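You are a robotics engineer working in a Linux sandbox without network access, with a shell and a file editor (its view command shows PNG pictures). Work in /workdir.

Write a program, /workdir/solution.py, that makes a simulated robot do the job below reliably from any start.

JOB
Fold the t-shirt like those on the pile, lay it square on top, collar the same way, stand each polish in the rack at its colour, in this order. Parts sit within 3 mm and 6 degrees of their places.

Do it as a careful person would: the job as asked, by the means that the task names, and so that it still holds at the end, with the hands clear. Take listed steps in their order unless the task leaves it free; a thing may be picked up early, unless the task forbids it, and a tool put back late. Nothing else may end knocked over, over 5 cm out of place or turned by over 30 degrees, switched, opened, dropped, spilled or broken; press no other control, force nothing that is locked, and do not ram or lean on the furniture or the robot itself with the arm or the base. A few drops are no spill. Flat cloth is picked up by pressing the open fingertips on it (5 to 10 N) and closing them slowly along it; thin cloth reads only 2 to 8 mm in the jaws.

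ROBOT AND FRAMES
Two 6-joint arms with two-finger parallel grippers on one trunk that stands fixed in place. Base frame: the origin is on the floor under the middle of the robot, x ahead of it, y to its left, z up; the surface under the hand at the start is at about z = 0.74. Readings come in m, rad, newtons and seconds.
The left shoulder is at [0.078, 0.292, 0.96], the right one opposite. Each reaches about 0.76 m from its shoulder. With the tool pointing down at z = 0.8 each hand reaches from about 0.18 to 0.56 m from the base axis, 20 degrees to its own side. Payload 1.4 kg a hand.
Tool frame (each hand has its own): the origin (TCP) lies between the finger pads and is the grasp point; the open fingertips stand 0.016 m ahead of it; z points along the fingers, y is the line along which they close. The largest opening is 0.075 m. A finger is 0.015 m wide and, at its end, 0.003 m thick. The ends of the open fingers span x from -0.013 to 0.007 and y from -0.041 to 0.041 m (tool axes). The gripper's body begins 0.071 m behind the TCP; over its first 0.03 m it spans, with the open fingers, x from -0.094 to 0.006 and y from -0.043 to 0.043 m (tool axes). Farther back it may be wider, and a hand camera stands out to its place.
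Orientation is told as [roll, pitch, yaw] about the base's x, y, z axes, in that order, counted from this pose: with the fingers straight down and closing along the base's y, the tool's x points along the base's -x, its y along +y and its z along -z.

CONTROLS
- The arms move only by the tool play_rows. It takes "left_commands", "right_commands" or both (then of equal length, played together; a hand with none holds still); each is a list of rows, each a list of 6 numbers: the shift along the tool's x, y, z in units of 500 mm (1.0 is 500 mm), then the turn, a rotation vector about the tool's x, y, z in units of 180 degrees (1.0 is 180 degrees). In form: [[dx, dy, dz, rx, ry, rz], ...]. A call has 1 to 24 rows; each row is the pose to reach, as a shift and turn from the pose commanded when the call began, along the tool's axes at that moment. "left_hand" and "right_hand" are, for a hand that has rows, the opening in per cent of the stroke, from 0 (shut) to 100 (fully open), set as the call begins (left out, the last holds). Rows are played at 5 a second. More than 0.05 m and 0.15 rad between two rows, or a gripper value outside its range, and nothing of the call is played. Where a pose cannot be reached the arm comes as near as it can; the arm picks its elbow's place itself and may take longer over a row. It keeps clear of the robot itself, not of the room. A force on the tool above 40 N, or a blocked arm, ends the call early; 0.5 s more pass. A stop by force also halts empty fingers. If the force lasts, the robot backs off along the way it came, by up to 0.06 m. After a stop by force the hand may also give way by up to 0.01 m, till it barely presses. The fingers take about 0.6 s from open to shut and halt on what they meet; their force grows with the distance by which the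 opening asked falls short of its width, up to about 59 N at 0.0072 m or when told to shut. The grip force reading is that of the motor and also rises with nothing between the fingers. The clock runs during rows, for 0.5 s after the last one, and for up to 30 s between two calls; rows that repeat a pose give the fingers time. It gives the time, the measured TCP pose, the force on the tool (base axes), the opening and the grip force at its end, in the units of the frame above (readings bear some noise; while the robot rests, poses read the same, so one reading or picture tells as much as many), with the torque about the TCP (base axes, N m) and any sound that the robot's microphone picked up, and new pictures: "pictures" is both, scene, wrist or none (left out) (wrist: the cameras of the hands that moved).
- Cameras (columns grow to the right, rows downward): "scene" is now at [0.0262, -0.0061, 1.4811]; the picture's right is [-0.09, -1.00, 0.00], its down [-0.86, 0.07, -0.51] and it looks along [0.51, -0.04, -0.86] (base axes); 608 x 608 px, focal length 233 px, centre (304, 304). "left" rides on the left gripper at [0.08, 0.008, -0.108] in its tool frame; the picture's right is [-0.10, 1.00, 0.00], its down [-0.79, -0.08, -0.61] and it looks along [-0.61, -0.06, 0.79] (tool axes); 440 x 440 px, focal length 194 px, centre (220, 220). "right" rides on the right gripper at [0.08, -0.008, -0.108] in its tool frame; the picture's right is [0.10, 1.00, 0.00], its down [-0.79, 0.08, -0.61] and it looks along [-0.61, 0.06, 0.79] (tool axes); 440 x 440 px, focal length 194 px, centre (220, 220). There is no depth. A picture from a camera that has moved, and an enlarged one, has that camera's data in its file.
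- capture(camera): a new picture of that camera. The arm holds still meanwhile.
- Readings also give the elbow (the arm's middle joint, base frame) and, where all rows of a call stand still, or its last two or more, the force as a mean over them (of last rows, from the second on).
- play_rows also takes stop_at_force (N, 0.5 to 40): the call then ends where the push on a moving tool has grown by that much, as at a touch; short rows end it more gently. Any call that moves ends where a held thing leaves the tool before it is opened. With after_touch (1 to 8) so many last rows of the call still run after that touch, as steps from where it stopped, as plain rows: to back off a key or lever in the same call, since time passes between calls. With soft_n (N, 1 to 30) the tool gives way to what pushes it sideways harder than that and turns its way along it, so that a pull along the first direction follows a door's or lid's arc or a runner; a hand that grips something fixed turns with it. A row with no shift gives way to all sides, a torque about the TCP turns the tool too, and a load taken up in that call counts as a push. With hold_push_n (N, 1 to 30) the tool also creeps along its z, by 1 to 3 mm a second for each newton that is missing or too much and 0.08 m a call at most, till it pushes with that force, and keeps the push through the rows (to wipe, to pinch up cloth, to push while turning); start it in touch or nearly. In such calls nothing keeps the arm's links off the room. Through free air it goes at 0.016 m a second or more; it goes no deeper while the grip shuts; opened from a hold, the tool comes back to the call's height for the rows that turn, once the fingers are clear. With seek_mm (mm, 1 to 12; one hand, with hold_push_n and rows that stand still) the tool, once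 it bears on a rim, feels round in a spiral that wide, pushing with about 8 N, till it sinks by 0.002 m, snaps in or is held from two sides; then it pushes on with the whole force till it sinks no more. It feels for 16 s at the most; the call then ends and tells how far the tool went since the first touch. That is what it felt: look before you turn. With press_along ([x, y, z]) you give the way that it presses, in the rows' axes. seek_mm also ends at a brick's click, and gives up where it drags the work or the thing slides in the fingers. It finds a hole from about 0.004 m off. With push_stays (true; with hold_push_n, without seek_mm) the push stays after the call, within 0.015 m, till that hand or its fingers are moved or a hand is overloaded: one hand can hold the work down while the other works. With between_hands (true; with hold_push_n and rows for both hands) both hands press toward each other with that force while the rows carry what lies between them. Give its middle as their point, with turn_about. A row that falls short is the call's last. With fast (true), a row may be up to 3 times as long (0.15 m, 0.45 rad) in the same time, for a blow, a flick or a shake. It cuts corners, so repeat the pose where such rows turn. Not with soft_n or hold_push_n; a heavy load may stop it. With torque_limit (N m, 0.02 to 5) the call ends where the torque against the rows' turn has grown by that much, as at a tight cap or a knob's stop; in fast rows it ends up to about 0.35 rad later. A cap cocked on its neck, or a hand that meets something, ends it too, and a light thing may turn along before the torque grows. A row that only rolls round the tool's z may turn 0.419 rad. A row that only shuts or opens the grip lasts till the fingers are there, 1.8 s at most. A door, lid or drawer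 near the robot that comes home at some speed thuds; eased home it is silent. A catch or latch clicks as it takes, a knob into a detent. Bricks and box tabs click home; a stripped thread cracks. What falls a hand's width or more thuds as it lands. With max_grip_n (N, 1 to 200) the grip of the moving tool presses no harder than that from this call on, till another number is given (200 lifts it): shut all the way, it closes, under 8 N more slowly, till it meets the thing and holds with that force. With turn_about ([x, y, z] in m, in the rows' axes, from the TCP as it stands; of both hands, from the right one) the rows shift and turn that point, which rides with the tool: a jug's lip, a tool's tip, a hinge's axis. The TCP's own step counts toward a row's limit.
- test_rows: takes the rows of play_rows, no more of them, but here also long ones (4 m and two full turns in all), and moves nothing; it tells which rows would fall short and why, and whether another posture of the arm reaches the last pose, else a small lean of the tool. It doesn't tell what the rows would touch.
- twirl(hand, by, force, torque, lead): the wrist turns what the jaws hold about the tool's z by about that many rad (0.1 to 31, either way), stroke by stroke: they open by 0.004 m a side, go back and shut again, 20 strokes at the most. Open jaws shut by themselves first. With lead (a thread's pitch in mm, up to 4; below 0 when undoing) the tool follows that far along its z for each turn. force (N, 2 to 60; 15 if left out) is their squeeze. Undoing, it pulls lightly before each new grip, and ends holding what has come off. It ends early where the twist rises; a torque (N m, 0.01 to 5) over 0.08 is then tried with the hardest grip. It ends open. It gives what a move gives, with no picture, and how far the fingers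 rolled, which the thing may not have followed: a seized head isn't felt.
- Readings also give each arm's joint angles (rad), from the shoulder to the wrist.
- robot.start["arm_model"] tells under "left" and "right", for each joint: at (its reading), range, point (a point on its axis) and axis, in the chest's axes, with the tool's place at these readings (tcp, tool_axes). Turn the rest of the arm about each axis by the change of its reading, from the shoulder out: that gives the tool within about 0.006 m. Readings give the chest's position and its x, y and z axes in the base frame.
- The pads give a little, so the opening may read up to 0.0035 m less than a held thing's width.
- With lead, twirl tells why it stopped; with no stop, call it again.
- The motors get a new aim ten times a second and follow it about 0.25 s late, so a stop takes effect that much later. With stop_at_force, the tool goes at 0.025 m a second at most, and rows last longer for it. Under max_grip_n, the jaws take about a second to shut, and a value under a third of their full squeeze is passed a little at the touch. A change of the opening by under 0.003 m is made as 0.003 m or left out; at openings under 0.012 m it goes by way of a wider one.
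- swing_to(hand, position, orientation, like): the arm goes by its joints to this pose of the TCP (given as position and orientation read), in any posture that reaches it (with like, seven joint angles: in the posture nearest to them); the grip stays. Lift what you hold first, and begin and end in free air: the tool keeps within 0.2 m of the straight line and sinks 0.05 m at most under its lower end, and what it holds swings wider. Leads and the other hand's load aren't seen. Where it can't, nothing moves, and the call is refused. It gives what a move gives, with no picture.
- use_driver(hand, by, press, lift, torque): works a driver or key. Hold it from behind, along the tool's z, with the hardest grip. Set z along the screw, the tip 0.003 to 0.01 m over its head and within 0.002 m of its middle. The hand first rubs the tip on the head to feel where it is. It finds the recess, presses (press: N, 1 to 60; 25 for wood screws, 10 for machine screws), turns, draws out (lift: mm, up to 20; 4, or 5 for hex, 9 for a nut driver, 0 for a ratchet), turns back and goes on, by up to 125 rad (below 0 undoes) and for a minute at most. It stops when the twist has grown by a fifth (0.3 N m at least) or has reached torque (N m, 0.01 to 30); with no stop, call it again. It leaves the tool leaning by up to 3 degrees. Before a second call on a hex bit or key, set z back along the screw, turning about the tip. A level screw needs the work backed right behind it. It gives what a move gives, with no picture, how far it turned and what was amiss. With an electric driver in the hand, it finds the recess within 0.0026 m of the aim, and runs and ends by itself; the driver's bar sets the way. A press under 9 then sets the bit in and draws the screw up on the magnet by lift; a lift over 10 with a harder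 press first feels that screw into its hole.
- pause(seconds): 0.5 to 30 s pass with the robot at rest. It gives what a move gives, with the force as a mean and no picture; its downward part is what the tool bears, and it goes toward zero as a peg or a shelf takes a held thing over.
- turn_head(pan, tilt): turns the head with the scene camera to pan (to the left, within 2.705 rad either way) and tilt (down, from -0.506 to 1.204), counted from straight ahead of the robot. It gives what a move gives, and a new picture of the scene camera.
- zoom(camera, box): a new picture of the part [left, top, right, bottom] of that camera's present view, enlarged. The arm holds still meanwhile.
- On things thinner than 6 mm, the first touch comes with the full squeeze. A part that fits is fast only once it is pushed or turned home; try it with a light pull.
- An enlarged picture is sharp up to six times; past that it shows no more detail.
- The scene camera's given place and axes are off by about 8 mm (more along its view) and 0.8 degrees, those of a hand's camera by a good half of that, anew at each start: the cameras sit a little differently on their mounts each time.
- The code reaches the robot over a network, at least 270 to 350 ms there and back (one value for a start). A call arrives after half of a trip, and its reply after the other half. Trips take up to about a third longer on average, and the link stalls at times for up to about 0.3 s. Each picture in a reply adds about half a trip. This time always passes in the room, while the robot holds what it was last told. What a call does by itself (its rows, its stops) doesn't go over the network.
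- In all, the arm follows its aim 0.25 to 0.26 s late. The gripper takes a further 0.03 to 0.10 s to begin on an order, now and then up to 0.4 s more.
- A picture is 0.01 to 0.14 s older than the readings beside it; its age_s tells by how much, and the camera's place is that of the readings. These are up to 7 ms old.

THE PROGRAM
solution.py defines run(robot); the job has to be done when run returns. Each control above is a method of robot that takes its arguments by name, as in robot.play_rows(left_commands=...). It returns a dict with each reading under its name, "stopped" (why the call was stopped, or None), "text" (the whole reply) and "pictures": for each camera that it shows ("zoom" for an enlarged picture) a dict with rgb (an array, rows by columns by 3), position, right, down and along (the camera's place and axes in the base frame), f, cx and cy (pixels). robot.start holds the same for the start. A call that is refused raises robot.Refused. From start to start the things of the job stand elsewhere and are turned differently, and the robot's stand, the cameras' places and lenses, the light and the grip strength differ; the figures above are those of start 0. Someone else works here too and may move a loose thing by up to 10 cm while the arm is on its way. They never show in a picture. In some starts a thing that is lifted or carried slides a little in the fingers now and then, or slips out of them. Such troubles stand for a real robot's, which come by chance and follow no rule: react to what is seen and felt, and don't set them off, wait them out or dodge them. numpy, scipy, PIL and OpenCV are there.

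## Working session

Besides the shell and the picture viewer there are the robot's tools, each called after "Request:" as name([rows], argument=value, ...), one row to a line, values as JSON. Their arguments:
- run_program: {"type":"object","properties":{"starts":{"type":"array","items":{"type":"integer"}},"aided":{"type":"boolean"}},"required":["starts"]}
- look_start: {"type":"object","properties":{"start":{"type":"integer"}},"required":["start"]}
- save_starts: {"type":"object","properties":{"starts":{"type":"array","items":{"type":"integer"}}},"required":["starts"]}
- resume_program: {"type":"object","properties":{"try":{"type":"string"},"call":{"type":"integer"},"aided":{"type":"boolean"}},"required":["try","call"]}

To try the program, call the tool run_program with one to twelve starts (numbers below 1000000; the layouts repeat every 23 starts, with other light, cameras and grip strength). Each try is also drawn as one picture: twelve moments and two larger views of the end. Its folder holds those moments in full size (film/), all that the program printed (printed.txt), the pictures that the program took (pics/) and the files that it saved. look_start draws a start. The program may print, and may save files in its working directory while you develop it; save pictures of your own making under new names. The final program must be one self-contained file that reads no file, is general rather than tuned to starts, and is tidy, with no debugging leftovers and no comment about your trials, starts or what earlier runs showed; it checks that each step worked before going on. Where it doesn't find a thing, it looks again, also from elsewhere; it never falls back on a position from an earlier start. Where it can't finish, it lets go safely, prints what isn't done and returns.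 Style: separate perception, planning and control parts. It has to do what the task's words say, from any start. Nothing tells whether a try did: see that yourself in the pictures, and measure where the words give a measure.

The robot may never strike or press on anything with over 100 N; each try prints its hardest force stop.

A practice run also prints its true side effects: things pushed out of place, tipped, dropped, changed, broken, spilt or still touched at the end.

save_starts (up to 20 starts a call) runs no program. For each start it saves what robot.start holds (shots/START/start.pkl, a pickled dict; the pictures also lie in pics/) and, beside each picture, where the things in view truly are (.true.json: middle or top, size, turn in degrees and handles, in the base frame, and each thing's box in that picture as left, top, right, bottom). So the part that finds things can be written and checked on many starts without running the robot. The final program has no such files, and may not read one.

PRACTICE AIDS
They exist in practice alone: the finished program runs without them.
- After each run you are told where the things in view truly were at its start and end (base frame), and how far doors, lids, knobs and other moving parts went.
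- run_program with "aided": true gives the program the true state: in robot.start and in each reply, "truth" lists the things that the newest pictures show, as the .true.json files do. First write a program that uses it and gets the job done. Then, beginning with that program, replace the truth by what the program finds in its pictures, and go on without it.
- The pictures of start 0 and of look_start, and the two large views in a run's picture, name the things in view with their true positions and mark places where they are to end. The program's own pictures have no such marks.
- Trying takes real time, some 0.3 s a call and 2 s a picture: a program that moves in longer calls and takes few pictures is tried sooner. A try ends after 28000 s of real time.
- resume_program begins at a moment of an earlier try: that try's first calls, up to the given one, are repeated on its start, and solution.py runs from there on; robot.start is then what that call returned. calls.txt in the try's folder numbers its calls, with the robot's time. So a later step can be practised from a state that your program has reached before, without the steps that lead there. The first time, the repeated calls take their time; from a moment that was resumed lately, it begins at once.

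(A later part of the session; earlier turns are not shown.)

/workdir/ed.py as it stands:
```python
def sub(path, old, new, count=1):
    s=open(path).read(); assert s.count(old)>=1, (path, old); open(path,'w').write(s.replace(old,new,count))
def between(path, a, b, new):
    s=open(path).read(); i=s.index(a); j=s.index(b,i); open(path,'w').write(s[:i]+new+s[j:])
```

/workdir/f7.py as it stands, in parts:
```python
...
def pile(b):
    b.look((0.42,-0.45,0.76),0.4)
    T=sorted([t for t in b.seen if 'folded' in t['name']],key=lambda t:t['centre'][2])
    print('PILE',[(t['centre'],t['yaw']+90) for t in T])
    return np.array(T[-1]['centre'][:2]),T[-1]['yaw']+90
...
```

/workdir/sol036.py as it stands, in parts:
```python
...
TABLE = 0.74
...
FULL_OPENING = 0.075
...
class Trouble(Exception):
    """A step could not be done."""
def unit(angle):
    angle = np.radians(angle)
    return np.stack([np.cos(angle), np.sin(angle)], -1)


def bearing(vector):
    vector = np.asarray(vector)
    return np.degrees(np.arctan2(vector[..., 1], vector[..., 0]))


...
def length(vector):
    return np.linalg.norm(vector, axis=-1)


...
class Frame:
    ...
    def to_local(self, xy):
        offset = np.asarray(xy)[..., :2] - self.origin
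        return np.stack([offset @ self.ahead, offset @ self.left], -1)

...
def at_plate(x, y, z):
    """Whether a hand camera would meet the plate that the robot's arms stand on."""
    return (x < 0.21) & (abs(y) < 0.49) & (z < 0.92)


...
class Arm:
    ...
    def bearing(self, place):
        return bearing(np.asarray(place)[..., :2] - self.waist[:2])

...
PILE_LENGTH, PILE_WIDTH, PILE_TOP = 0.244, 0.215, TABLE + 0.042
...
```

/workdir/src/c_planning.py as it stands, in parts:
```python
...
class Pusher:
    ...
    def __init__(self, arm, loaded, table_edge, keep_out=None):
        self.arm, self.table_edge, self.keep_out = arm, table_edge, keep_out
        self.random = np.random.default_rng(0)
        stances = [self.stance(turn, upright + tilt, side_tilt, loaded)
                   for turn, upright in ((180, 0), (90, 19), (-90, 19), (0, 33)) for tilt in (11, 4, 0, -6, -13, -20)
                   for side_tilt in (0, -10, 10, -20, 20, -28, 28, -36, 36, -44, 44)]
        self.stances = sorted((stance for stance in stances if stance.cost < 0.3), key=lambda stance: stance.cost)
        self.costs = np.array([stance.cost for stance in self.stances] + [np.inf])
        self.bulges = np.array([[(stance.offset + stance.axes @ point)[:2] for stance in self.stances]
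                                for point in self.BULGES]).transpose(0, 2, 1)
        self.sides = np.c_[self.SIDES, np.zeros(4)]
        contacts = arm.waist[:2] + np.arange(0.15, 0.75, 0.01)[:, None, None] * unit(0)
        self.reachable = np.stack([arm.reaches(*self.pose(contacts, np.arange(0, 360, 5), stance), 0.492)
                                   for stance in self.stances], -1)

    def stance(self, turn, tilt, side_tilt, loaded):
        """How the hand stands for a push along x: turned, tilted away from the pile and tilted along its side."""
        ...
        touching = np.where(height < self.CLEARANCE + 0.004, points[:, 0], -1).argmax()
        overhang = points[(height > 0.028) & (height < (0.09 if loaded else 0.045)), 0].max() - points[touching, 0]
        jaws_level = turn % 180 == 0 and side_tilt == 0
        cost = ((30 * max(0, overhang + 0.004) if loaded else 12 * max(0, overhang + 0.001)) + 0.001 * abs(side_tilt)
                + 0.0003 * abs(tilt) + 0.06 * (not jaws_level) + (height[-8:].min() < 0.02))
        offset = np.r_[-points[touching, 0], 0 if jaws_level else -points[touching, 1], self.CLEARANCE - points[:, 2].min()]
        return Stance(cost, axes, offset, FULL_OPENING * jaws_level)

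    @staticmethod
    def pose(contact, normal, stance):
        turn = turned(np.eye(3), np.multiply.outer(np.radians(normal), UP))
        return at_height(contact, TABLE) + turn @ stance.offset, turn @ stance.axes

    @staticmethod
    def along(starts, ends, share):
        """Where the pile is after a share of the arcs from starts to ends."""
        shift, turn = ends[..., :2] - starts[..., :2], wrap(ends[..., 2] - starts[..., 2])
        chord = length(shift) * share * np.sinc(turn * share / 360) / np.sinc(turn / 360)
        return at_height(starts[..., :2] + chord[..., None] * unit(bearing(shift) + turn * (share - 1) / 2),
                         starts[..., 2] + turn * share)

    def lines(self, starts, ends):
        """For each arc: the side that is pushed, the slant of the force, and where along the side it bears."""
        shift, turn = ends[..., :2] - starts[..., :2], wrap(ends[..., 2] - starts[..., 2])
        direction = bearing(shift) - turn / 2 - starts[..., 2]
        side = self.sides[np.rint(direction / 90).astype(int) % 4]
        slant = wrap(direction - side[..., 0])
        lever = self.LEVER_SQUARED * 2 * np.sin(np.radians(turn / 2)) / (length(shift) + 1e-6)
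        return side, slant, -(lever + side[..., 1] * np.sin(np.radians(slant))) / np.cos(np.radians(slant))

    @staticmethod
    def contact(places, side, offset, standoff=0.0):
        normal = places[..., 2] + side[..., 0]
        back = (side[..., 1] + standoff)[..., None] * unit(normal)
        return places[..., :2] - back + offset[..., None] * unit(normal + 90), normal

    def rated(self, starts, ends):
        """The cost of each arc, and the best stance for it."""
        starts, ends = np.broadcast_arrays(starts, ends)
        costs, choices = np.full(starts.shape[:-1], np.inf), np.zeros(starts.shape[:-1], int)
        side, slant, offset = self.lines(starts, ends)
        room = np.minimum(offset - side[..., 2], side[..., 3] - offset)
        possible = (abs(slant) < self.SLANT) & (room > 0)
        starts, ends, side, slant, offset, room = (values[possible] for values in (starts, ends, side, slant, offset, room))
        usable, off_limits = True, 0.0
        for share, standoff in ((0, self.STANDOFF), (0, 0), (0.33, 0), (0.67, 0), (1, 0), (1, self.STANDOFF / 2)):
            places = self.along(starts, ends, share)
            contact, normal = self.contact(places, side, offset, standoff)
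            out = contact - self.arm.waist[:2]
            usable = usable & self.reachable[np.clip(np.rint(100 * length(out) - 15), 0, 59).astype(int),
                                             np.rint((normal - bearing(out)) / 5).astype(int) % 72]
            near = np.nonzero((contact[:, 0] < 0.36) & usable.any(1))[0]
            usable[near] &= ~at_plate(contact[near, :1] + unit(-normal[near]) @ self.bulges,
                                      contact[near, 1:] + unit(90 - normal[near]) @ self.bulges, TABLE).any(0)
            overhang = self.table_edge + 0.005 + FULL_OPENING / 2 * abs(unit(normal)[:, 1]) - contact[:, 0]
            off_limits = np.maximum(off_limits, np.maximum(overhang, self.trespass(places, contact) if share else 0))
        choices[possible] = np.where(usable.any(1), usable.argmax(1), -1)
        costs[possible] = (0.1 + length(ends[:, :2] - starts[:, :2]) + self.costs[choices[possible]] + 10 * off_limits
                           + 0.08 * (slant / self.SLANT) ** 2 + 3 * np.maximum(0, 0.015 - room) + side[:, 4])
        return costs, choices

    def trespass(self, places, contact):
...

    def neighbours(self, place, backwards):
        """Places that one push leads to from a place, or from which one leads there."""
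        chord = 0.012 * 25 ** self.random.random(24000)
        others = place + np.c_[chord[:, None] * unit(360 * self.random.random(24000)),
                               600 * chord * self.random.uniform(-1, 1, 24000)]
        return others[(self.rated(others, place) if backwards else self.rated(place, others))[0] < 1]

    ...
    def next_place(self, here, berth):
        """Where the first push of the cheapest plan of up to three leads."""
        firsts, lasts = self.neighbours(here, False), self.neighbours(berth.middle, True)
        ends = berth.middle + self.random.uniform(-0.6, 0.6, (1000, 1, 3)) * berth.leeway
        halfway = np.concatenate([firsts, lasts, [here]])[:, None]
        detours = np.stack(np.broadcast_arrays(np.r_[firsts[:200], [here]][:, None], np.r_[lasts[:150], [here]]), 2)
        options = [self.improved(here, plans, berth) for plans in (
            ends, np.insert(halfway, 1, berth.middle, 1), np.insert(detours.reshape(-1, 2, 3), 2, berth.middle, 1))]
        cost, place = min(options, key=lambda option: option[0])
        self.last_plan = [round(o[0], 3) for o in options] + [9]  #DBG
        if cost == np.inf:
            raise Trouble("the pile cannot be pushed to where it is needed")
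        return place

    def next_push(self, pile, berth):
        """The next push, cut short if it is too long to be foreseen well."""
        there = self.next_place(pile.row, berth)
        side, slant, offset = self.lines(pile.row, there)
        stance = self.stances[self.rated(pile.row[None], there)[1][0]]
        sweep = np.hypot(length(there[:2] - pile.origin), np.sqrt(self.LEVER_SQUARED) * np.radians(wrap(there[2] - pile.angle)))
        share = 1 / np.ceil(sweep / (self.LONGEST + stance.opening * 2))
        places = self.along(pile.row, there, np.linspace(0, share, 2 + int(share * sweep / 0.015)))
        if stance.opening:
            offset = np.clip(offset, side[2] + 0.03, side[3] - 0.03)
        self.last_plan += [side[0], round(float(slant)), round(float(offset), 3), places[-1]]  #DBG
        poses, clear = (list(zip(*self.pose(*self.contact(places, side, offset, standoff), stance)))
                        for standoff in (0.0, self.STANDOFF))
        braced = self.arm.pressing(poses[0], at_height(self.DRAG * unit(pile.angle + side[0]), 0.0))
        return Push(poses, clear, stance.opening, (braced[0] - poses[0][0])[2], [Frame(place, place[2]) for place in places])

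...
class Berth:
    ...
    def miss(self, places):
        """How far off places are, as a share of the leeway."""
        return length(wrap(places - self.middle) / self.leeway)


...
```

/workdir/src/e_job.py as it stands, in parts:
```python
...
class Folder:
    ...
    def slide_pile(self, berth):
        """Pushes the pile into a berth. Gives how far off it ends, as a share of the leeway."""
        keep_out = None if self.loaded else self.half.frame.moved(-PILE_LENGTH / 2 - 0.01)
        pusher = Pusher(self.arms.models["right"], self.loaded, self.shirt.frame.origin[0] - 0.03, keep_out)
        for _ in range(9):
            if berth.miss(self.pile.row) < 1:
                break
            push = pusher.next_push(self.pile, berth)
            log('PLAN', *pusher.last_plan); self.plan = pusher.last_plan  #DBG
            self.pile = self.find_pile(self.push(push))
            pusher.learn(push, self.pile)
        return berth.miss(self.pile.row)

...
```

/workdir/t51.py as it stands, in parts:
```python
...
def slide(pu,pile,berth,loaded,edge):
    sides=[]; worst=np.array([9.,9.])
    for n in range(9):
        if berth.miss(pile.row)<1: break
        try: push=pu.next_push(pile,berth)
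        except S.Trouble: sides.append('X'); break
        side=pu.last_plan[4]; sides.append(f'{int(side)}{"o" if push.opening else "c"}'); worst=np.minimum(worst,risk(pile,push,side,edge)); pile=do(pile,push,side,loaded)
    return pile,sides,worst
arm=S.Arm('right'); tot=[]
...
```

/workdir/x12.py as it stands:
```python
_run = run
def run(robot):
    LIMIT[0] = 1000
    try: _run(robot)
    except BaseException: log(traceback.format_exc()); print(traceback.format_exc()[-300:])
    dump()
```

```bash
cd /workdir; python3 - <<'E'
from ed import *
between('src/c_planning.py','    def rated(self, starts, ends):','    def neighbours(','''    @staticmethod
    def straddled(side, offset):
        """Where along a side open jaws stand to bear at an offset."""
        return np.clip(offset, side[..., 2] + 0.03, side[..., 3] - 0.03)

    def usable(self, contact, normal):
        """For each contact, which stances the arm can take there without meeting the robot's plate."""
        out = contact - self.arm.waist[:2]
        usable = self.reachable[np.clip(np.rint(100 * length(out) - 15), 0, 59).astype(int),
                                np.rint((normal - bearing(out)) / 5).astype(int) % 72]
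        near = np.nonzero((contact[:, 0] < 0.36) & usable.any(1))[0]
        usable[near] &= ~at_plate(contact[near, :1] + unit(-normal[near]) @ self.bulges,
                                  contact[near, 1:] + unit(90 - normal[near]) @ self.bulges, TABLE).any(0)
        return usable

    def trespass(self, places, contact):
        """How far the pile comes too near the table's edges, or it or the fingers the shirt."""
        worst = np.maximum(0, np.maximum(self.table_edge + 0.13 - places[:, 0], -0.625 - places[:, 1]))
        if self.keep_out:
            extent = abs(unit(places[:, 2] - self.keep_out.angle)) @ [PILE_LENGTH / 2, PILE_WIDTH / 2]
            worst = np.maximum(worst, self.keep_out.to_local(places)[:, 0] + extent)
            worst = np.maximum(worst, self.keep_out.to_local(contact)[:, 0] + 0.04)
        return worst

    def rated(self, starts, ends):
        """The cost of each arc, and the best stance for it."""
        starts, ends = np.broadcast_arrays(starts, ends)
        costs, choices = np.full(starts.shape[:-1], np.inf), np.zeros(starts.shape[:-1], int)
        side, slant, offset = self.lines(starts, ends)
        room = np.minimum(offset - side[..., 2], side[..., 3] - offset)
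        possible = (abs(slant) < self.SLANT) & (room > 0)
        starts, ends, side, slant, offset, room = (part[possible] for part in (starts, ends, side, slant, offset, room))
        usable, off_limits = True, 0.0
        for share, standoff in ((0, self.STANDOFF), (0, 0), (0.33, 0), (0.67, 0), (1, 0), (1, self.STANDOFF / 2)):
            places = self.along(starts, ends, share)
            contact, normal = self.contact(places, side, offset, standoff)
            middle, _ = self.contact(places, side, self.straddled(side, offset), standoff)
            usable = usable & np.where(self.opened, self.usable(middle, normal), self.usable(contact, normal))
            past_edge = self.table_edge + 0.005 + FULL_OPENING / 2 * abs(unit(normal)[:, 1]) - middle[:, 0]
            off_limits = np.maximum(off_limits, np.maximum(past_edge, self.trespass(places, contact) if share else 0))
        choices[possible] = np.where(usable.any(1), usable.argmax(1), -1)
        costs[possible] = (0.1 + length(ends[:, :2] - starts[:, :2]) + self.costs[choices[possible]] + 10 * off_limits
                           + 0.08 * (slant / self.SLANT) ** 2 + 3 * np.maximum(0, 0.015 - room) + side[:, 4])
        return costs, choices

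''')
sub('src/c_planning.py','''        self.sides = np.c_[self.SIDES, np.zeros(4)]
''','''        self.opened = np.array([stance.opening > 0 for stance in self.stances])
        self.sides = np.c_[self.SIDES, np.zeros(4)]  # with what each has come to cost
''')
sub('src/c_planning.py','''            offset = np.clip(offset, side[2] + 0.03, side[3] - 0.03)
''','''            offset = self.straddled(side, offset)
''')
sub('src/c_planning.py','''        if cost == np.inf:
            raise Trouble("the pile cannot be pushed to where it is needed")
        return place
''','''        return place if cost < np.inf else None
''')
sub('src/c_planning.py','''        """Where the first push of the cheapest plan of up to three leads."""''','''        """Where the first push of the cheapest plan of up to three leads, or None."""''')
sub('src/c_planning.py','''        """The next push, cut short if it is too long to be foreseen well."""
        there = self.next_place(pile.row, berth)
''','''        """The next push, cut short if it is too long to be foreseen well, or None."""
        there = self.next_place(pile.row, berth)
        if there is None:
            return None
''')
sub('src/e_job.py','''            if berth.miss(self.pile.row) < 1:
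                break
            push = pusher.next_push(self.pile, berth)
''','''            push = berth.miss(self.pile.row) >= 1 and pusher.next_push(self.pile, berth)
            if not push:
                break
''')
sub('t51.py',"""        try: push=pu.next_push(pile,berth)
        except S.Trouble: sides.append('X'); break""","""        push=pu.next_push(pile,berth)
        if push is None: sides.append('X'); break""")
E
grep -n "def trespass" src/c_planning.py; ./mk.sh x12.py; (timeout 550 python3 t51.py solution 2 21 21 21 21 21 21 12 12 13 13 20 20 10 10 6 7 18 8 8 16 15 2 3 > /tmp/a.txt &  timeout 550 python3 t51.py solution 3 21 21 21 21 21 21 12 12 13 13 20 20 10 10 6 7 18 8 8 16 15 2 3 > /tmp/b.txt; wait); cat /tmp/a.txt /tmp/b.txt
```

```text
204:    def trespass(self, places, contact):
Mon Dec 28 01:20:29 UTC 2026
21 [ 0.35 -0.5  -0.8 ] 0.18 87o 180o -3o (0.9) | 180o 87o 270o (0.6) [10. 38.] 44
21 [ 0.35 -0.5  -0.8 ] 0.18 87o -3o 180o (0.5) | 180o 270c (0.6) [17. 49.] 32
21 [ 0.35 -0.5  -0.8 ] 0.18 87o -3c (0.9) | 180o 270c (0.5) [38. 47.] 24
21 [ 0.35 -0.5  -0.8 ] 0.18 87o -3o (0.9) | 180o 270c (0.7) [15. 38.] 22
21 [ 0.35 -0.5  -0.8 ] 0.18 87o 180o -3o 180o (0.9) | 180o 270c (0.3) [-1. 58.] 38
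21 [ 0.35 -0.5  -0.8 ] 0.18 87o -3o 180o (0.6) | 180o 270c (0.6) [20. 62.] 32
12 [ 0.4  -0.56  3.3 ] 0.18 87c 87c -3o (0.7) | 180o 270c (0.6) [55. 35.] 33
12 [ 0.4  -0.56  3.3 ] 0.18 87c 180o -3o (0.6) | 180o -3o 270c (0.7) [13. 81.] 38
13 [ 0.43 -0.49  4.2 ] 0.23 87c -3o (0.9) | 180o -3o 180o 270c (0.9) [ 2. 75.] 24
13 [ 0.43 -0.49  4.2 ] 0.23 87c -3o (0.7) | 180o -3o 270c (0.7) [-3. 75.] 22
20 [ 0.4  -0.54  5.2 ] 0.18 87c -3o (0.7) | 180o 270c (0.6) [50. 34.] 25
20 [ 0.4  -0.54  5.2 ] 0.18 87c -3o (0.8) | 180o 270c (0.5) [46. 41.] 28
10 [ 0.45 -0.49  8.5 ] 0.23 87c 87c -3o (0.3) | 180o 270c (0.3) [56. 57.] 23
10 [ 0.45 -0.49  8.5 ] 0.23 87c 180o -3o (0.2) | 180o 270c (0.7) [41. 71.] 26
6 [  0.4   -0.56 -17.  ] 0.18 87c 87c -3o (0.6) | 180o 270c 270o (1.0) [64. 84.] 35
7 [ 0.4  -0.56 23.3 ] 0.18 87c -3o 180o (0.6) | 180o 270c (0.8) [43. 58.] 33
18 [ 0.41 -0.54  4.1 ] 0.18 87c 87c -3o (0.6) | 180o 270c (0.7) [67. 36.] 27
8 [ 0.44 -0.62  2.7 ] 0.23 87c 87c -3o (0.6) | 180o 270c 270o (1.0) [25. 42.] 34
21 [ 0.35 -0.5  -0.8 ] 0.18 87o 180o -3o -3o 180o (0.2) | 180o 270c (0.3) [20. 66.] 51
21 [ 0.35 -0.5  -0.8 ] 0.18 87o -3c (0.2) | 180o 270c (0.4) [29. 46.] 24
21 [ 0.35 -0.5  -0.8 ] 0.18 87o -3o -3o 180o (0.4) | 180o 270c (0.7) [10. 54.] 37
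21 [ 0.35 -0.5  -0.8 ] 0.18 87o -3o 180o -3o (0.6) | 180o 270o 87c (0.3) [ 6. 35.] 39
21 [ 0.35 -0.5  -0.8 ] 0.18 87o -3c (0.7) | 180o 270c (0.2) [48. 35.] 23
21 [ 0.35 -0.5  -0.8 ] 0.18 87o 180o -3o (1.0) | 180o 270o (0.1) [ 2. 36.] 34
12 [ 0.4  -0.56  3.3 ] 0.18 87c 87c -3o (0.5) | 180o 270c 87c (0.7) [44. 88.] 37
12 [ 0.4  -0.56  3.3 ] 0.18 87c 87c -3o (0.9) | 180o 270c 270o (0.5) [49. 40.] 36
13 [ 0.43 -0.49  4.2 ] 0.23 87c -3o (0.8) | 180o 180o 270c (0.3) [51. 78.] 20
13 [ 0.43 -0.49  4.2 ] 0.23 87c -3o (0.6) | 180o -3o -3o 270c (0.8) [ 4. 73.] 26
20 [ 0.4  -0.54  5.2 ] 0.18 87c -3o (0.7) | 180o 270c (0.4) [51. 36.] 26
20 [ 0.4  -0.54  5.2 ] 0.18 87c -3o (0.6) | 180o 270c (0.5) [44. 40.] 28
10 [ 0.45 -0.49  8.5 ] 0.23 87c 87c -3o (0.2) | 180o -3o 270c (0.1) [18. 75.] 25
10 [ 0.45 -0.49  8.5 ] 0.23 87c 87c -3o (0.4) | 180o -3o 270c (0.9) [ 2. 57.] 25
6 [  0.4   -0.56 -17.  ] 0.18 87c 87c -3o (0.6) | 180o 270c 270o (0.9) [61. 47.] 36
7 [ 0.4  -0.56 23.3 ] 0.18 87c -3o (0.4) | 180o -3o 270c (0.6) [26. 74.] 33
18 [ 0.41 -0.54  4.1 ] 0.18 87c 87c -3o (0.4) | 180o 270c (0.7) [60. 70.] 34
```

```bash
cd /workdir && ls && wc -l src/*.py && cat mk.sh && cat x12.py
```

```text
__pycache__
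a.txt
b.txt
cal.pkl
cal.py
crop.py
e1.py
e2.py
e3.py
e4.py
e5.py
e6.py
ed.py
f1.py
f2.py
f3.py
f4.py
f5.py
f6.py
f7.py
fake.py
grid.py
hang.py
hp.py
keys.py
kin.py
lay.py
lib0.py
lib1.py
lk.py
m.png
m0.png
m1.png
m_a_slid.png
m_a_strip.png
m_b_packet.png
m_b_staged.png
m_c_end.png
m_c_mid.png
m_d_nudge.png
mk.sh
mkcal.py
mont.py
p025.pkl
p1.py
pc.py
pd.py
pf.py
pics
piles.pkl
pl.py
po.py
pushes.pkl
runs
shots
sol023.py
sol025.py
sol026.py
sol031.py
sol034.py
sol036.py
solution.py
src
src_023
src_030
src_031
src_034
src_036
start0
summ.py
surv.py
sv2.py
t1.py
t10.py
t11.py
t12.py
t13.py
t14.py
t15.py
t16.py
t17.py
t18.py
t19.py
t2.py
t20.py
t21.py
t22.py
t23.py
t3.py
t30.py
t31.py
t32.py
t33.py
t34.py
t35.py
t4.py
t4.txt
t40.py
t41.py
t42.py
t43.py
t44.py
t45.py
t46.py
t47.py
t48.py
t49.py
t5.py
t50.py
t51.py
t6.py
t7.py
t8.py
t9.py
tv.py
wristfit.pkl
ws.py
x1.py
x10.py
x11.py
x12.py
x2.py
x3.py
x4.py
x5.py
x6.py
x7.py
x8.py
x9.py
   252 src/a_geometry.py
   304 src/b_perception.py
   248 src/b_polish.py
   312 src/c_planning.py
   104 src/c_polish.py
   217 src/d_control.py
    86 src/dbg.py
   217 src/e_job.py
   188 src/e_polish.py
    27 src/e_run.py
  1955 total
#!/bin/bash
cd /workdir; (cat src/[a-e]_*.py; python3 keys.py; cat src/dbg.py "$@") > solution.py; python3 -m py_compile solution.py; date
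_run = run
def run(robot):
    LIMIT[0] = 1000
    try: _run(robot)
    except BaseException: log(traceback.format_exc()); print(traceback.format_exc()[-300:])
    dump()
```

```bash
cd /workdir && cat src/a_geometry.py src/b_perception.py
```

```text
"""Folds a t-shirt onto a pile of folded ones and stands nail polishes in their rack.

The left hand cannot reach the pile, and a neat fold takes two hands. So the pile is slid to
where both hands reach, the shirt is folded onto it, and the pile is slid back to its place.

Lengths are in metres and angles in degrees unless a name says otherwise. A pose is a pair of the
fingertips' place and the tool's axes, both in the base frame.
"""
import collections
import contextlib
import copy

import cv2
import numpy as np
from scipy import ndimage, optimize, stats
from scipy.spatial.transform import Rotation

# ======================================================================================
# Geometry
# ======================================================================================
HANDS = ("left", "right")
UP = np.array([0.0, 0.0, 1.0])
TABLE = 0.74
TOOL_DOWN = np.diag([-1.0, 1.0, -1.0])
FULL_OPENING = 0.075
TIP = 0.016                                   # fingertips ahead of the TCP
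LENS = np.array([0.08, 0.0, -0.108 - TIP])    # hand camera, from the fingertips in tool axes
WAIST = {"left": np.array([0.06, 0.3, 0.96]),  # on each arm's upright axis, level with its shoulder
         "right": np.array([0.06, -0.3, 0.96])}
SHOULDER_OUT, UPPER_ARM, FOREARM, WRIST_LINK, WRIST_ZERO = 0.02, 0.264, 0.2523, 0.074, 1.331
HAND = np.array([0.044, 0.0, 0.166 + TIP])    # from the last two axes to the fingertips
STIFFNESS = np.array([80.0, 80.0, 80.0, 10.0, 10.0, 10.0])  # of the joints, N m / rad


class Trouble(Exception):
    """A step could not be done."""


def unit(angle):
    angle = np.radians(angle)
    return np.stack([np.cos(angle), np.sin(angle)], -1)


def bearing(vector):
    vector = np.asarray(vector)
    return np.degrees(np.arctan2(vector[..., 1], vector[..., 0]))


def wrap(angle):
    return (angle + 180) % 360 - 180


def length(vector):
    return np.linalg.norm(vector, axis=-1)


def normalised(vector):
    return vector / length(vector)[..., None]


def at_height(xy, z):
    xy = np.asarray(xy, float)
    return np.concatenate([xy, np.broadcast_to(z, xy.shape[:-1])[..., None]], -1)


def turn_between(first, second):
    """The rotation vector (rad, base axes) that takes one set of axes to another."""
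    return Rotation.from_matrix(second @ first.T).as_rotvec()


def turned(axes, rotation_vector):
    rotations = Rotation.from_rotvec(np.reshape(rotation_vector, (-1, 3))).as_matrix()
    return rotations.reshape(np.shape(rotation_vector) + (3,)) @ axes


class Frame:
    """A place on the table with a direction; its coordinates run ahead and to the left."""

    def __init__(self, origin, angle):
        self.origin, self.angle = np.array(origin[:2], float), float(angle)
        self.ahead, self.left, self.row = unit(angle), unit(angle + 90), np.r_[self.origin, angle]

    def point(self, ahead, left=0.0):
        return self.origin + np.multiply.outer(ahead, self.ahead) + np.multiply.outer(left, self.left)

    def to_base(self, local):
        local = np.asarray(local, float)
        return self.point(local[..., 0], local[..., 1])

    def to_local(self, xy):
        offset = np.asarray(xy)[..., :2] - self.origin
        return np.stack([offset @ self.ahead, offset @ self.left], -1)

    def moved(self, ahead=0.0, left=0.0, turn=0.0):
        return Frame(self.point(ahead, left), self.angle + turn)

    def towards(self, other, share):
        return Frame(self.origin + share * (other.origin - self.origin),
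                     self.angle + share * wrap(other.angle - self.angle))

    def near(self, other, distance, angle):
        return length(self.origin - other.origin) <= distance and abs(wrap(self.angle - other.angle)) <= angle


def tilted(axes, tilt):
    """Axes after the fingers have swung along the level vector tilt, by as many degrees as that is long."""
    tilt = np.radians(tilt)
    return turned(axes, np.stack([tilt[..., 1], -tilt[..., 0], 0 * tilt[..., 0]], -1))


def attitude(heading, tilt=(0.0, 0.0)):
    """Tool axes: fingers down with the camera behind as seen along heading, then tilted."""
    return tilted(turned(TOOL_DOWN, np.multiply.outer(np.radians(heading), UP)), tilt)


def raised(pose, height):
    return pose[0] + height * UP, pose[1]


def backed(pose, distance):
    return pose[0] - distance * pose[1][:, 2], pose[1]


def at_plate(x, y, z):
    """Whether a hand camera would meet the plate that the robot's arms stand on."""
    return (x < 0.21) & (abs(y) < 0.49) & (z < 0.92)


def posture(waist, place, axes):
    """Swing, reach and height of the wrist, and lean, side tilt and roll of the tool (rad)."""
    x, z = axes[..., 0], axes[..., 2]
    wrist = place - axes @ HAND - waist
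    out = wrist[..., :2]
    radial = at_height(out / length(out)[..., None], 0.0)
    lean = np.arctan2((z * radial).sum(-1), -z[..., 2])
    side = np.arcsin(np.clip((z * np.cross(UP, radial)).sum(-1), -1, 1))
    unrolled = -(np.cos(lean)[..., None] * radial + np.sin(lean)[..., None] * UP)
    roll = np.arctan2(-(np.cross(unrolled, x) * z).sum(-1), (unrolled * x).sum(-1))
    return np.array([np.arctan2(out[..., 1], out[..., 0]), length(out), wrist[..., 2], lean, side, roll])


def pose_of(waist, stance):
    """The inverse of posture."""
    swing, reach, height, lean, side, roll = stance
    radial = np.array([np.cos(swing), np.sin(swing), 0.0])
    unrolled = -(np.cos(lean) * radial + np.sin(lean) * UP)
    z = np.cos(side) * (np.sin(lean) * radial - np.cos(lean) * UP) + np.sin(side) * np.cross(UP, radial)
    x = np.cos(roll) * unrolled - np.sin(roll) * np.cross(z, unrolled)
    axes = np.stack([x, np.cross(z, x), z], 1)
    return waist + height * UP + reach * radial + axes @ HAND, axes


def arm_bend(stance):
    """Span from shoulder to forearm's end, the upper arm's slant and the wrist's pitch (rad)."""
    _, reach, height, lean, _, _ = stance
    out = reach - WRIST_LINK * np.sin(lean) - SHOULDER_OUT
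    up = height + WRIST_LINK * np.cos(lean)
    span = np.hypot(out, up)
    cosine = (UPPER_ARM ** 2 + span ** 2 - FOREARM ** 2) / (2 * UPPER_ARM * span)
    slant = np.arctan2(out, up) - np.arccos(np.clip(cosine, -1, 1))
    rise = np.arctan2(up - UPPER_ARM * np.cos(slant), out - UPPER_ARM * np.sin(slant))
    return span, slant, WRIST_ZERO - lean + rise


def joint_axes(waist, pose):
    """A point and a direction for each joint's axis, from the shoulder out."""
    stance = posture(waist, *pose)
    swing, reach, height, lean, _, _ = stance
    slant = arm_bend(stance)[1]
    radial = np.array([np.cos(swing), np.sin(swing), 0.0])
    across = np.array([-radial[1], radial[0], 0.0])
    shoulder = waist + SHOULDER_OUT * radial
    elbow = shoulder + UPPER_ARM * (np.sin(slant) * radial + np.cos(slant) * UP)
    wrist = waist + height * UP + reach * radial
    link = np.sin(lean) * radial - np.cos(lean) * UP
    return (np.array([waist, shoulder, elbow, wrist - WRIST_LINK * link, wrist, wrist]),
            np.array([UP, across, across, across, np.cross(link, across), pose[1][:, 2]]))


def bent(pose, joints, turns):
    """The pose after each of the joints has turned by so much (rad)."""
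    place, axes = pose
    rotations = Rotation.from_rotvec(joints[1] * turns[:, None]).as_matrix()
    for point, rotation in zip(joints[0][::-1], rotations[::-1]):
        place, axes = point + rotation @ (place - point), rotation @ axes
    return place, axes


class Arm:
    """What an arm can reach, and how its true poses differ from those that it reads.

    error holds the six joints' offsets, a shift of the whole arm, its droop with reach, and the
    shift and turn of the camera on its mount.
    """
    ERROR_SPREAD = np.array([0.012] * 3 + [0.05] * 3 + [0.015, 0.015, 0.008, 0.012] + [0.003] * 3 + [0.005] * 3)
    USUAL_DROOP = 0.02

    def __init__(self, hand, error=np.zeros(16)):
        self.hand, self.error = hand, error
        self.waist = WAIST[hand] + error[6:9]

    def offsets(self, joints):
        reach = length((joints[0][3] - joints[0][0])[:2])
        return self.error[:6] + self.error[9] * (reach - 0.35) * np.eye(6)[1]

    def true(self, reading):
        pose = reading[0] + self.error[6:9], reading[1]
        joints = joint_axes(self.waist, pose)
        return bent(pose, joints, self.offsets(joints))

    def reading(self, pose):
        joints = joint_axes(self.waist, pose)
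        place, axes = bent(pose, joints, -self.offsets(joints))
        return place - self.error[6:9], axes

    def camera_error(self, reading, lens):
        """Shift and turn from where the hand camera is said to be to where it is."""
        place, axes = self.true(reading)
        true_lens = place + axes @ (reading[1].T @ (lens - reading[0]) + self.error[10:13])
        return np.r_[true_lens - lens, turn_between(reading[1], turned(axes, axes @ self.error[13:]))]

    def bearing(self, place):
        return bearing(np.asarray(place)[..., :2] - self.waist[:2])

    def reaches(self, place, axes, span_limit=0.5):
        stance = posture(self.waist, place, axes)
        span, _, pitch = arm_bend(stance)
        lens = place + axes @ LENS
        return ((span < span_limit) & (span > 0.17) & (abs(pitch) < 1.42) & (abs(stance[4]) < 1.4)
                & (abs(stance[5]) < 2.02 - abs(self.error[5])) & (lens[..., 2] > TABLE + 0.032)
                & ~at_plate(*np.moveaxis(lens, -1, 0)))

    def nearest(self, place, axes, span_limit=0.5, level=False):
        """The reachable pose at a place that is tilted least from the axes wanted; if asked, with level jaws."""
        place, best = np.asarray(place, float), np.zeros(2)
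        if not self.reaches(place, axes, span_limit):
            for step, count in ((6.0, 20), (1.0, 12)):
                steps = step * np.arange(-count, count + 1)
                tilts = best + (np.outer(steps, unit(bearing(axes[:, 1]) + 90)) if level
                                else np.stack(np.meshgrid(steps, steps), -1).reshape(-1, 2))
                tilts = tilts[self.reaches(place, tilted(axes, tilts), span_limit)]
                if not len(tilts):
                    raise Trouble(f"the {self.hand} hand cannot reach {np.round(place, 2)}")
                best = tilts[length(tilts).argmin()]
        return place, tilted(axes, best)

    def pressing(self, pose, force, contact=None):
        """The pose to aim at so that the soft arm, held up at pose, bears with force (N) on a contact or its tips."""
        points, axes = joints = joint_axes(self.waist, pose)
        levers = (pose[0] if contact is None else contact) - points
        return bent(pose, joints, (np.cross(levers, force) * axes).sum(1) / STIFFNESS)


# ======================================================================================
# Perception
# ======================================================================================
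PLATE = np.array([[-0.0823, -0.431], [0.159, -0.431], [0.159, 0.4332], [-0.0823, 0.4332]])  # the robot's own
PLATE_TOP = 0.8647
CLOTH_TOP = TABLE + 0.003
PILE_LENGTH, PILE_WIDTH, PILE_TOP = 0.244, 0.215, TABLE + 0.042
PILE_PRINT = (-0.046, 0.004)      # where the print lies on a folded shirt
LAID_TOP, LAID_PRINT = PILE_TOP + 0.022, (-0.03, 0.0)  # the same for the new shirt on the pile
CELL = 0.0015
PRINT_GRID = 0.002 * np.stack(np.mgrid[-28:29, -28:29], -1)


class Picture:
    """A picture with its camera. Colours are given relative to that of the table top."""

    def __init__(self, data, table_colour=1.0):
        self.rgb = data["rgb"].astype(np.float32) / np.float32(table_colour)
        self.position = np.array(data["position"], float)
        self.axes = np.array([data["right"], data["down"], data["along"]], float)
        self.focal, self.centre = data["f"], np.array([data["cx"], data["cy"]]) - 0.5

    def corrected(self, error):
        """The same picture with its camera shifted by error[:3] and turned by error[3:]."""
        other = copy.copy(self)
        other.position, other.axes = self.position + error[:3], turned(self.axes.T, error[3:]).T
        return other

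    def pixels(self, points):
        seen = (np.asarray(points) - self.position) @ self.axes.T
        return self.centre + self.focal * seen[..., :2] / np.maximum(seen[..., 2:], 1e-4)

    def rays(self, pixels):
        return at_height((pixels - self.centre) / self.focal, 1.0) @ self.axes

    def on_level(self, pixels, z):
        rays = self.rays(pixels)
        return (self.position + rays * (z - self.position[2]) / rays[..., 2:])[..., :2]

    def colours(self, points):
        """The colours seen at points in space; not a number outside the picture."""
        pixels = self.pixels(points).astype(np.float32)
        flat = pixels.reshape(-1, pixels.shape[-2], 2)
        colours = cv2.remap(self.rgb, flat, None, cv2.INTER_LINEAR, borderValue=(np.nan,) * 3)
        return colours.reshape(*pixels.shape[:-1], 3)


def table_colour(data):
    """The colour that the table top has in a camera's picture."""
    colours = Picture(data).colours(at_height(grid(Frame((0.53, -0.1), 0), 0.28, 0.55, 0.01), TABLE)).reshape(-1, 3)
    return np.median(colours[(colours[:, 0] > 0.95 * colours[:, 1]) & (colours[:, 0] > 90)], 0)


def greenness(colours):
    return np.nan_to_num((colours[..., 1] - colours[..., 0]) / (colours[..., 1] + colours[..., 0] + 0.1))


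def grid(frame, ahead, left, step):
    return frame.to_base(np.stack(np.mgrid[-ahead:ahead:step, -left:left:step], -1))


def robust_fit(residuals, start, scales=(10, 3, 1)):
    for scale in scales:
        start = optimize.least_squares(residuals, start, loss="cauchy", f_scale=scale, x_scale=0.01, max_nfev=25).x
    return start


def outline_points(corners, spacing, margin):
    """Points along an anticlockwise polygon, with the outward normal at each."""
    points, normals = [], []
    for first, second in zip(corners, np.roll(corners, -1, 0)):
        side = Frame(first, bearing(second - first))
        places = side.point(np.arange(margin, length(second - first) - margin, spacing))
        points.append(places)
        normals.append(np.tile(-side.left, (len(places), 1)))
    return np.concatenate(points), np.concatenate(normals)


def find_edges(picture, points, normals, z, measure, reach, least):
    """Searches along each normal for the steepest rise of measure; gives pixels and which were found."""
    offsets = np.arange(-reach, reach, 0.0005)
    lines = at_height(points[:, None] + offsets[:, None] * normals[:, None], z)
    slopes = np.nan_to_num(ndimage.gaussian_filter1d(measure(picture.colours(lines)), 3, axis=1, order=1))
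    best, rows = slopes.argmax(1), np.arange(len(points))
    found = (best > 6) & (best < len(offsets) - 7) & (slopes[rows, best] > least)
    return picture.pixels(lines[rows, best])[found], found


def head_camera_error(picture):
    """How far the head camera is from where it is said to be, judged by the robot's own plate."""
    points, normals = outline_points(PLATE, 0.006, 0.012)
    pixels, found = find_edges(picture, points, normals, PLATE_TOP, lambda c: c.mean(-1), 0.04, 0.007)
    if found.sum() < 60:
        return np.zeros(6)

    def residuals(error):
        off = picture.corrected(error).on_level(pixels, PLATE_TOP) - points[found]
        return np.r_[(off * normals[found]).sum(1) / 0.001, error[:3] / 0.008, error[3:] / 0.012]

    return robust_fit(residuals, np.zeros(6))


class Garment:
    """A patch of green cloth seen from above: its points and the middle of its print."""

    def __init__(self, points, emblem):
        self.points, self.emblem = points, emblem

    def ends(self, frame, offsets):
        """How far ahead the cloth ends, on lines that run at these offsets to the left."""
        local = frame.to_local(self.points)
        strips = [local[abs(local[:, 1] - offset) < 0.003, 0] for offset in offsets]
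        return np.array([strip.max() if len(strip) else np.nan for strip in strips])

    def edge(self, frame, offsets):
        """The straight edge ahead of a frame: how far off it is, and by how much it is turned."""
        ends = self.ends(frame, offsets)
        offsets, ends = offsets[np.isfinite(ends)], ends[np.isfinite(ends)]
        if len(ends) < 4:
            raise Trouble("an edge of the shirt is hidden")
        slope, distance = stats.siegelslopes(ends, offsets)
        return distance, -np.degrees(np.arctan(slope))


def patches(mask, least):
    """The connected parts of a mask that have at least so many cells, the largest first."""
    labels, _ = ndimage.label(mask)
    sizes = np.bincount(labels.ravel())
    return [labels == index for index in sizes.argsort()[::-1] if index and sizes[index] >= least]


def cloth_map(picture, middle, reach, z):
    """Places on a level, and which of them show cloth and which its white print."""
    places = grid(Frame(middle, 0), *reach, CELL)
    colours = picture.colours(at_height(places, z))
    cloth = ndimage.binary_fill_holes(ndimage.binary_opening(greenness(colours) > 0.22, iterations=2))
    return places, cloth, ndimage.binary_opening(cloth & (colours[..., 0] > 0.6), iterations=2)


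def find_garments(picture, middle, reach, z):
    """The garments within reach of a place, the largest first."""
    places, cloth, white = cloth_map(picture, middle, reach, z)
    return [Garment(places[patch], places[(patches(patch & white, 1) + [patch])[0]].mean(0))
            for patch in patches(cloth, 0.015 / CELL ** 2)]


def find_emblems(picture, middle, reach, z):
    """The middles of the prints within reach of a place, the nearest first."""
    places, _, white = cloth_map(picture, middle, (reach, reach), z)
    return sorted((places[patch].mean(0) for patch in patches(white, 0.0015 / CELL ** 2)),
                  key=lambda place: length(place - middle))


class Shirt:
    """The measures of the shirt as it lies flat. Its frame is at the middle of the hem."""

    def __init__(self, picture, garment):
        frame = Frame(garment.emblem, bearing(garment.emblem - garment.points.mean(0)))
        for _ in range(2):
            hem, hem_turn = garment.edge(frame.moved(turn=180), np.arange(-0.12, 0.121, 0.01))
            body = np.arange(0.03, 0.22, 0.01) - hem
            left, left_turn = garment.edge(frame.moved(body.mean(), turn=90), body.mean() - body)
            right, right_turn = garment.edge(frame.moved(body.mean(), turn=-90), body - body.mean())
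            frame = frame.moved(body.mean(), (left - right) / 2, (hem_turn + left_turn + right_turn) / 3)
        self.frame = frame.moved(-garment.edge(frame.moved(turn=180), np.arange(-0.12, 0.121, 0.01))[0])
        self.points = at_height(garment.points[::11], CLOTH_TOP)
        local = self.frame.to_local(garment.points)
        self.width, self.length = left + right, local[:, 0].max()
        self.emblem = self.frame.to_local(garment.emblem)
        self.pattern = print_pattern(picture, Frame(garment.emblem, self.frame.angle), CLOTH_TOP)


def print_pattern(picture, frame, z):
    """The red channel round a print, smoothed and scaled so that a product of two is their likeness."""
    red = np.nan_to_num(picture.colours(at_height(frame.to_base(PRINT_GRID), z))[..., 0])
    red = cv2.GaussianBlur(red, (0, 0), 1.2)[length(PRINT_GRID) < 0.052]
    red = red - red.mean()
    return red / (length(red) + 1e-9)


def find_print(picture, pattern, place, z, angles):
    """The frame of the print that lies near a place, and how like the pattern it is (up to 1)."""
    def unlikeness(x):
        return -print_pattern(picture, Frame(place + x[:2] / 1000, x[2]), z) @ pattern

    start = min((np.array([0, 0, angle]) for angle in angles), key=unlikeness)
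    fit = optimize.minimize(unlikeness, start, method="Nelder-Mead",
                            options=dict(initial_simplex=start + 4 * np.eye(4, 3), xatol=0.1, fatol=1e-4))
    return Frame(place + fit.x[:2] / 1000, fit.x[2]), -fit.fun


class PileMark:
    """The print on top of the pile, by which the pile is found again."""

    def __init__(self, pattern, z, offset):
        self.pattern, self.z, self.offset = pattern, z, np.asarray(offset)

    def find(self, picture, expected, reach, turn):
        """The pile's frame, if it is within reach and turn of the one expected."""
        angles = expected.angle + np.arange(-turn, turn + 1, 6)
        found = [find_print(picture, self.pattern, place, self.z, angles)
                 for place in find_emblems(picture, expected.to_base(self.offset), reach + 0.07, self.z)]
        mark, likeness = max(found, key=lambda pair: pair[1], default=(None, 0.0))
        self.likeness = likeness  #DBG
        return mark.moved(*-self.offset) if likeness > 0.7 else None


class HalfFolded:
    """The shirt after its first fold. Its frame is at what will be the middle of the folded shirt."""
    TOP = TABLE + 0.008

    def __init__(self, picture, garment, shirt):
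        emblem, self.likeness = find_print(picture, shirt.pattern, garment.emblem, self.TOP, np.arange(0, 360, 6))
        distance, turn = garment.edge(emblem.moved(turn=180), np.arange(-0.13, 0.131, 0.01))
        fold = emblem.moved(-distance, 0, turn)
        fold = fold.moved(0, fold.to_local(emblem.origin)[1] - shirt.emblem[1])
        self.frame, self.points = fold.moved(PILE_LENGTH / 2), at_height(garment.points[::11], CLOTH_TOP)
        self.length = np.nanmax(garment.ends(fold, np.arange(-0.1, 0.101, 0.01)))
        self.garment = garment

    def end_at(self, left):
        """How far ahead of the middle the cloth ends, so far to the left of it."""
        return np.nan_to_num(self.garment.ends(self.frame, [left])[0])


def lies_neatly(picture, pile, shirt):
    """Whether the shirt's print shows on the pile, smooth, square and in its place, and no cloth hangs far over."""
    laid = PileMark(shirt.pattern, LAID_TOP, LAID_PRINT).find(picture, pile, 0.05, 30)
    cloth = find_garments(picture, pile.origin, (0.25, 0.25), LAID_TOP - 0.008)
    if not (laid and cloth):
        return False
    overhang = abs(pile.to_local(cloth[0].points)).max(0) - (PILE_LENGTH / 2, PILE_WIDTH / 2)
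    log('NEAT', (1000 * pile.to_local(laid.origin)).round(), round(laid.angle - pile.angle, 1), (1000 * overhang).round())  #DBG
    return laid.near(pile, 0.025, 8) and overhang.max() < 0.025


def pile_points(pile):
    return at_height(grid(pile, PILE_LENGTH / 2 - 0.02, PILE_WIDTH / 2 - 0.02, 0.005).reshape(-1, 2), PILE_TOP)


def has_moved(picture, points):
    """Whether the bare table shows at many of the points at which there was cloth."""
    red, green, blue = np.nan_to_num(picture.colours(points)).T
    log('BARE', np.mean((red > 0.5) & (abs(red - green) < 0.1 * red) & (abs(red - blue) < 0.15 * red)))  #DBG
    return np.mean((red > 0.5) & (abs(red - green) < 0.1 * red) & (abs(red - blue) < 0.15 * red)) > 0.025


class Target:
    """The flat shirt as a calibration target: the distance from each place to an edge of its green."""
    STEP = 0.001

    def __init__(self, picture, shirt):
        places = grid(Frame(shirt.frame.point(shirt.length / 2), 0), 0.36, 0.36, self.STEP)
        green = greenness(picture.colours(at_height(places, CLOTH_TOP))) > 0.22
        green = patches(green, 1)[0]
        inside, outside = ndimage.distance_transform_edt(green), ndimage.distance_transform_edt(~green)
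        self.corner = places[0, 0]
        self.distances = ndimage.gaussian_filter(np.where(green, 0.5 - inside, outside - 0.5), 1) * self.STEP

    def distance(self, xy):
        return ndimage.map_coordinates(self.distances, ((xy - self.corner) / self.STEP).T, order=1, mode="nearest")


def green_edge(picture):
    """Pixels where green cloth borders on something light, to a fraction of a pixel."""
    green = cv2.GaussianBlur(greenness(picture.rgb), (0, 0), 0.8) - 0.22
    dark = cv2.dilate((picture.rgb[..., 1] < 0.33).astype(np.uint8), np.ones((7, 7), np.uint8))
    light = cv2.dilate((picture.rgb[..., 0] > 0.6).astype(np.uint8), np.ones((7, 7), np.uint8))
    pixels = []
    for down, right in ((1, 0), (0, 1)):
        here, there = green[:-1, :-1], green[down:green.shape[0] - 1 + down, right:green.shape[1] - 1 + right]
        rows, columns = np.nonzero((here * there < 0) & (light > dark)[:-1, :-1])
        share = here[rows, columns] / (here[rows, columns] - there[rows, columns])
        pixels.append(np.c_[columns + right * share, rows + down * share])
    return np.concatenate(pixels)


def calibrated(hand, views, target):
    """The arm's errors, from pairs of its reading and its camera's picture of the target."""
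    edges = []
    for _, picture in views:
        pixels = green_edge(picture)
        pixels = pixels[picture.rays(pixels)[:, 2] < -0.3]
        edges.append(pixels[::max(1, len(pixels) // 250)])
    usual = Arm.USUAL_DROOP * np.eye(16)[9]

    def misses(error):
        arm, found = Arm(hand, error), []
        for (reading, picture), pixels in zip(views, edges):
            picture = picture.corrected(arm.camera_error(reading, picture.position))
            places = picture.on_level(pixels, CLOTH_TOP)
            found.append(target.distance(places) / (0.001 + 0.008 * length(places - picture.position[:2])))
        return np.concatenate(found)

    def residuals(error, scale):
        off = misses(error)
        return np.r_[0.25 * off / np.sqrt(1 + (off / scale) ** 2), (error - usual) / Arm.ERROR_SPREAD]

    error = usual
    for scale in (20, 8, 3, 1.2):
        error = optimize.least_squares(residuals, error, args=(scale,), x_scale=Arm.ERROR_SPREAD, max_nfev=8).x
    return Arm(hand, error), np.mean(abs(misses(error)) < 1.5)
```

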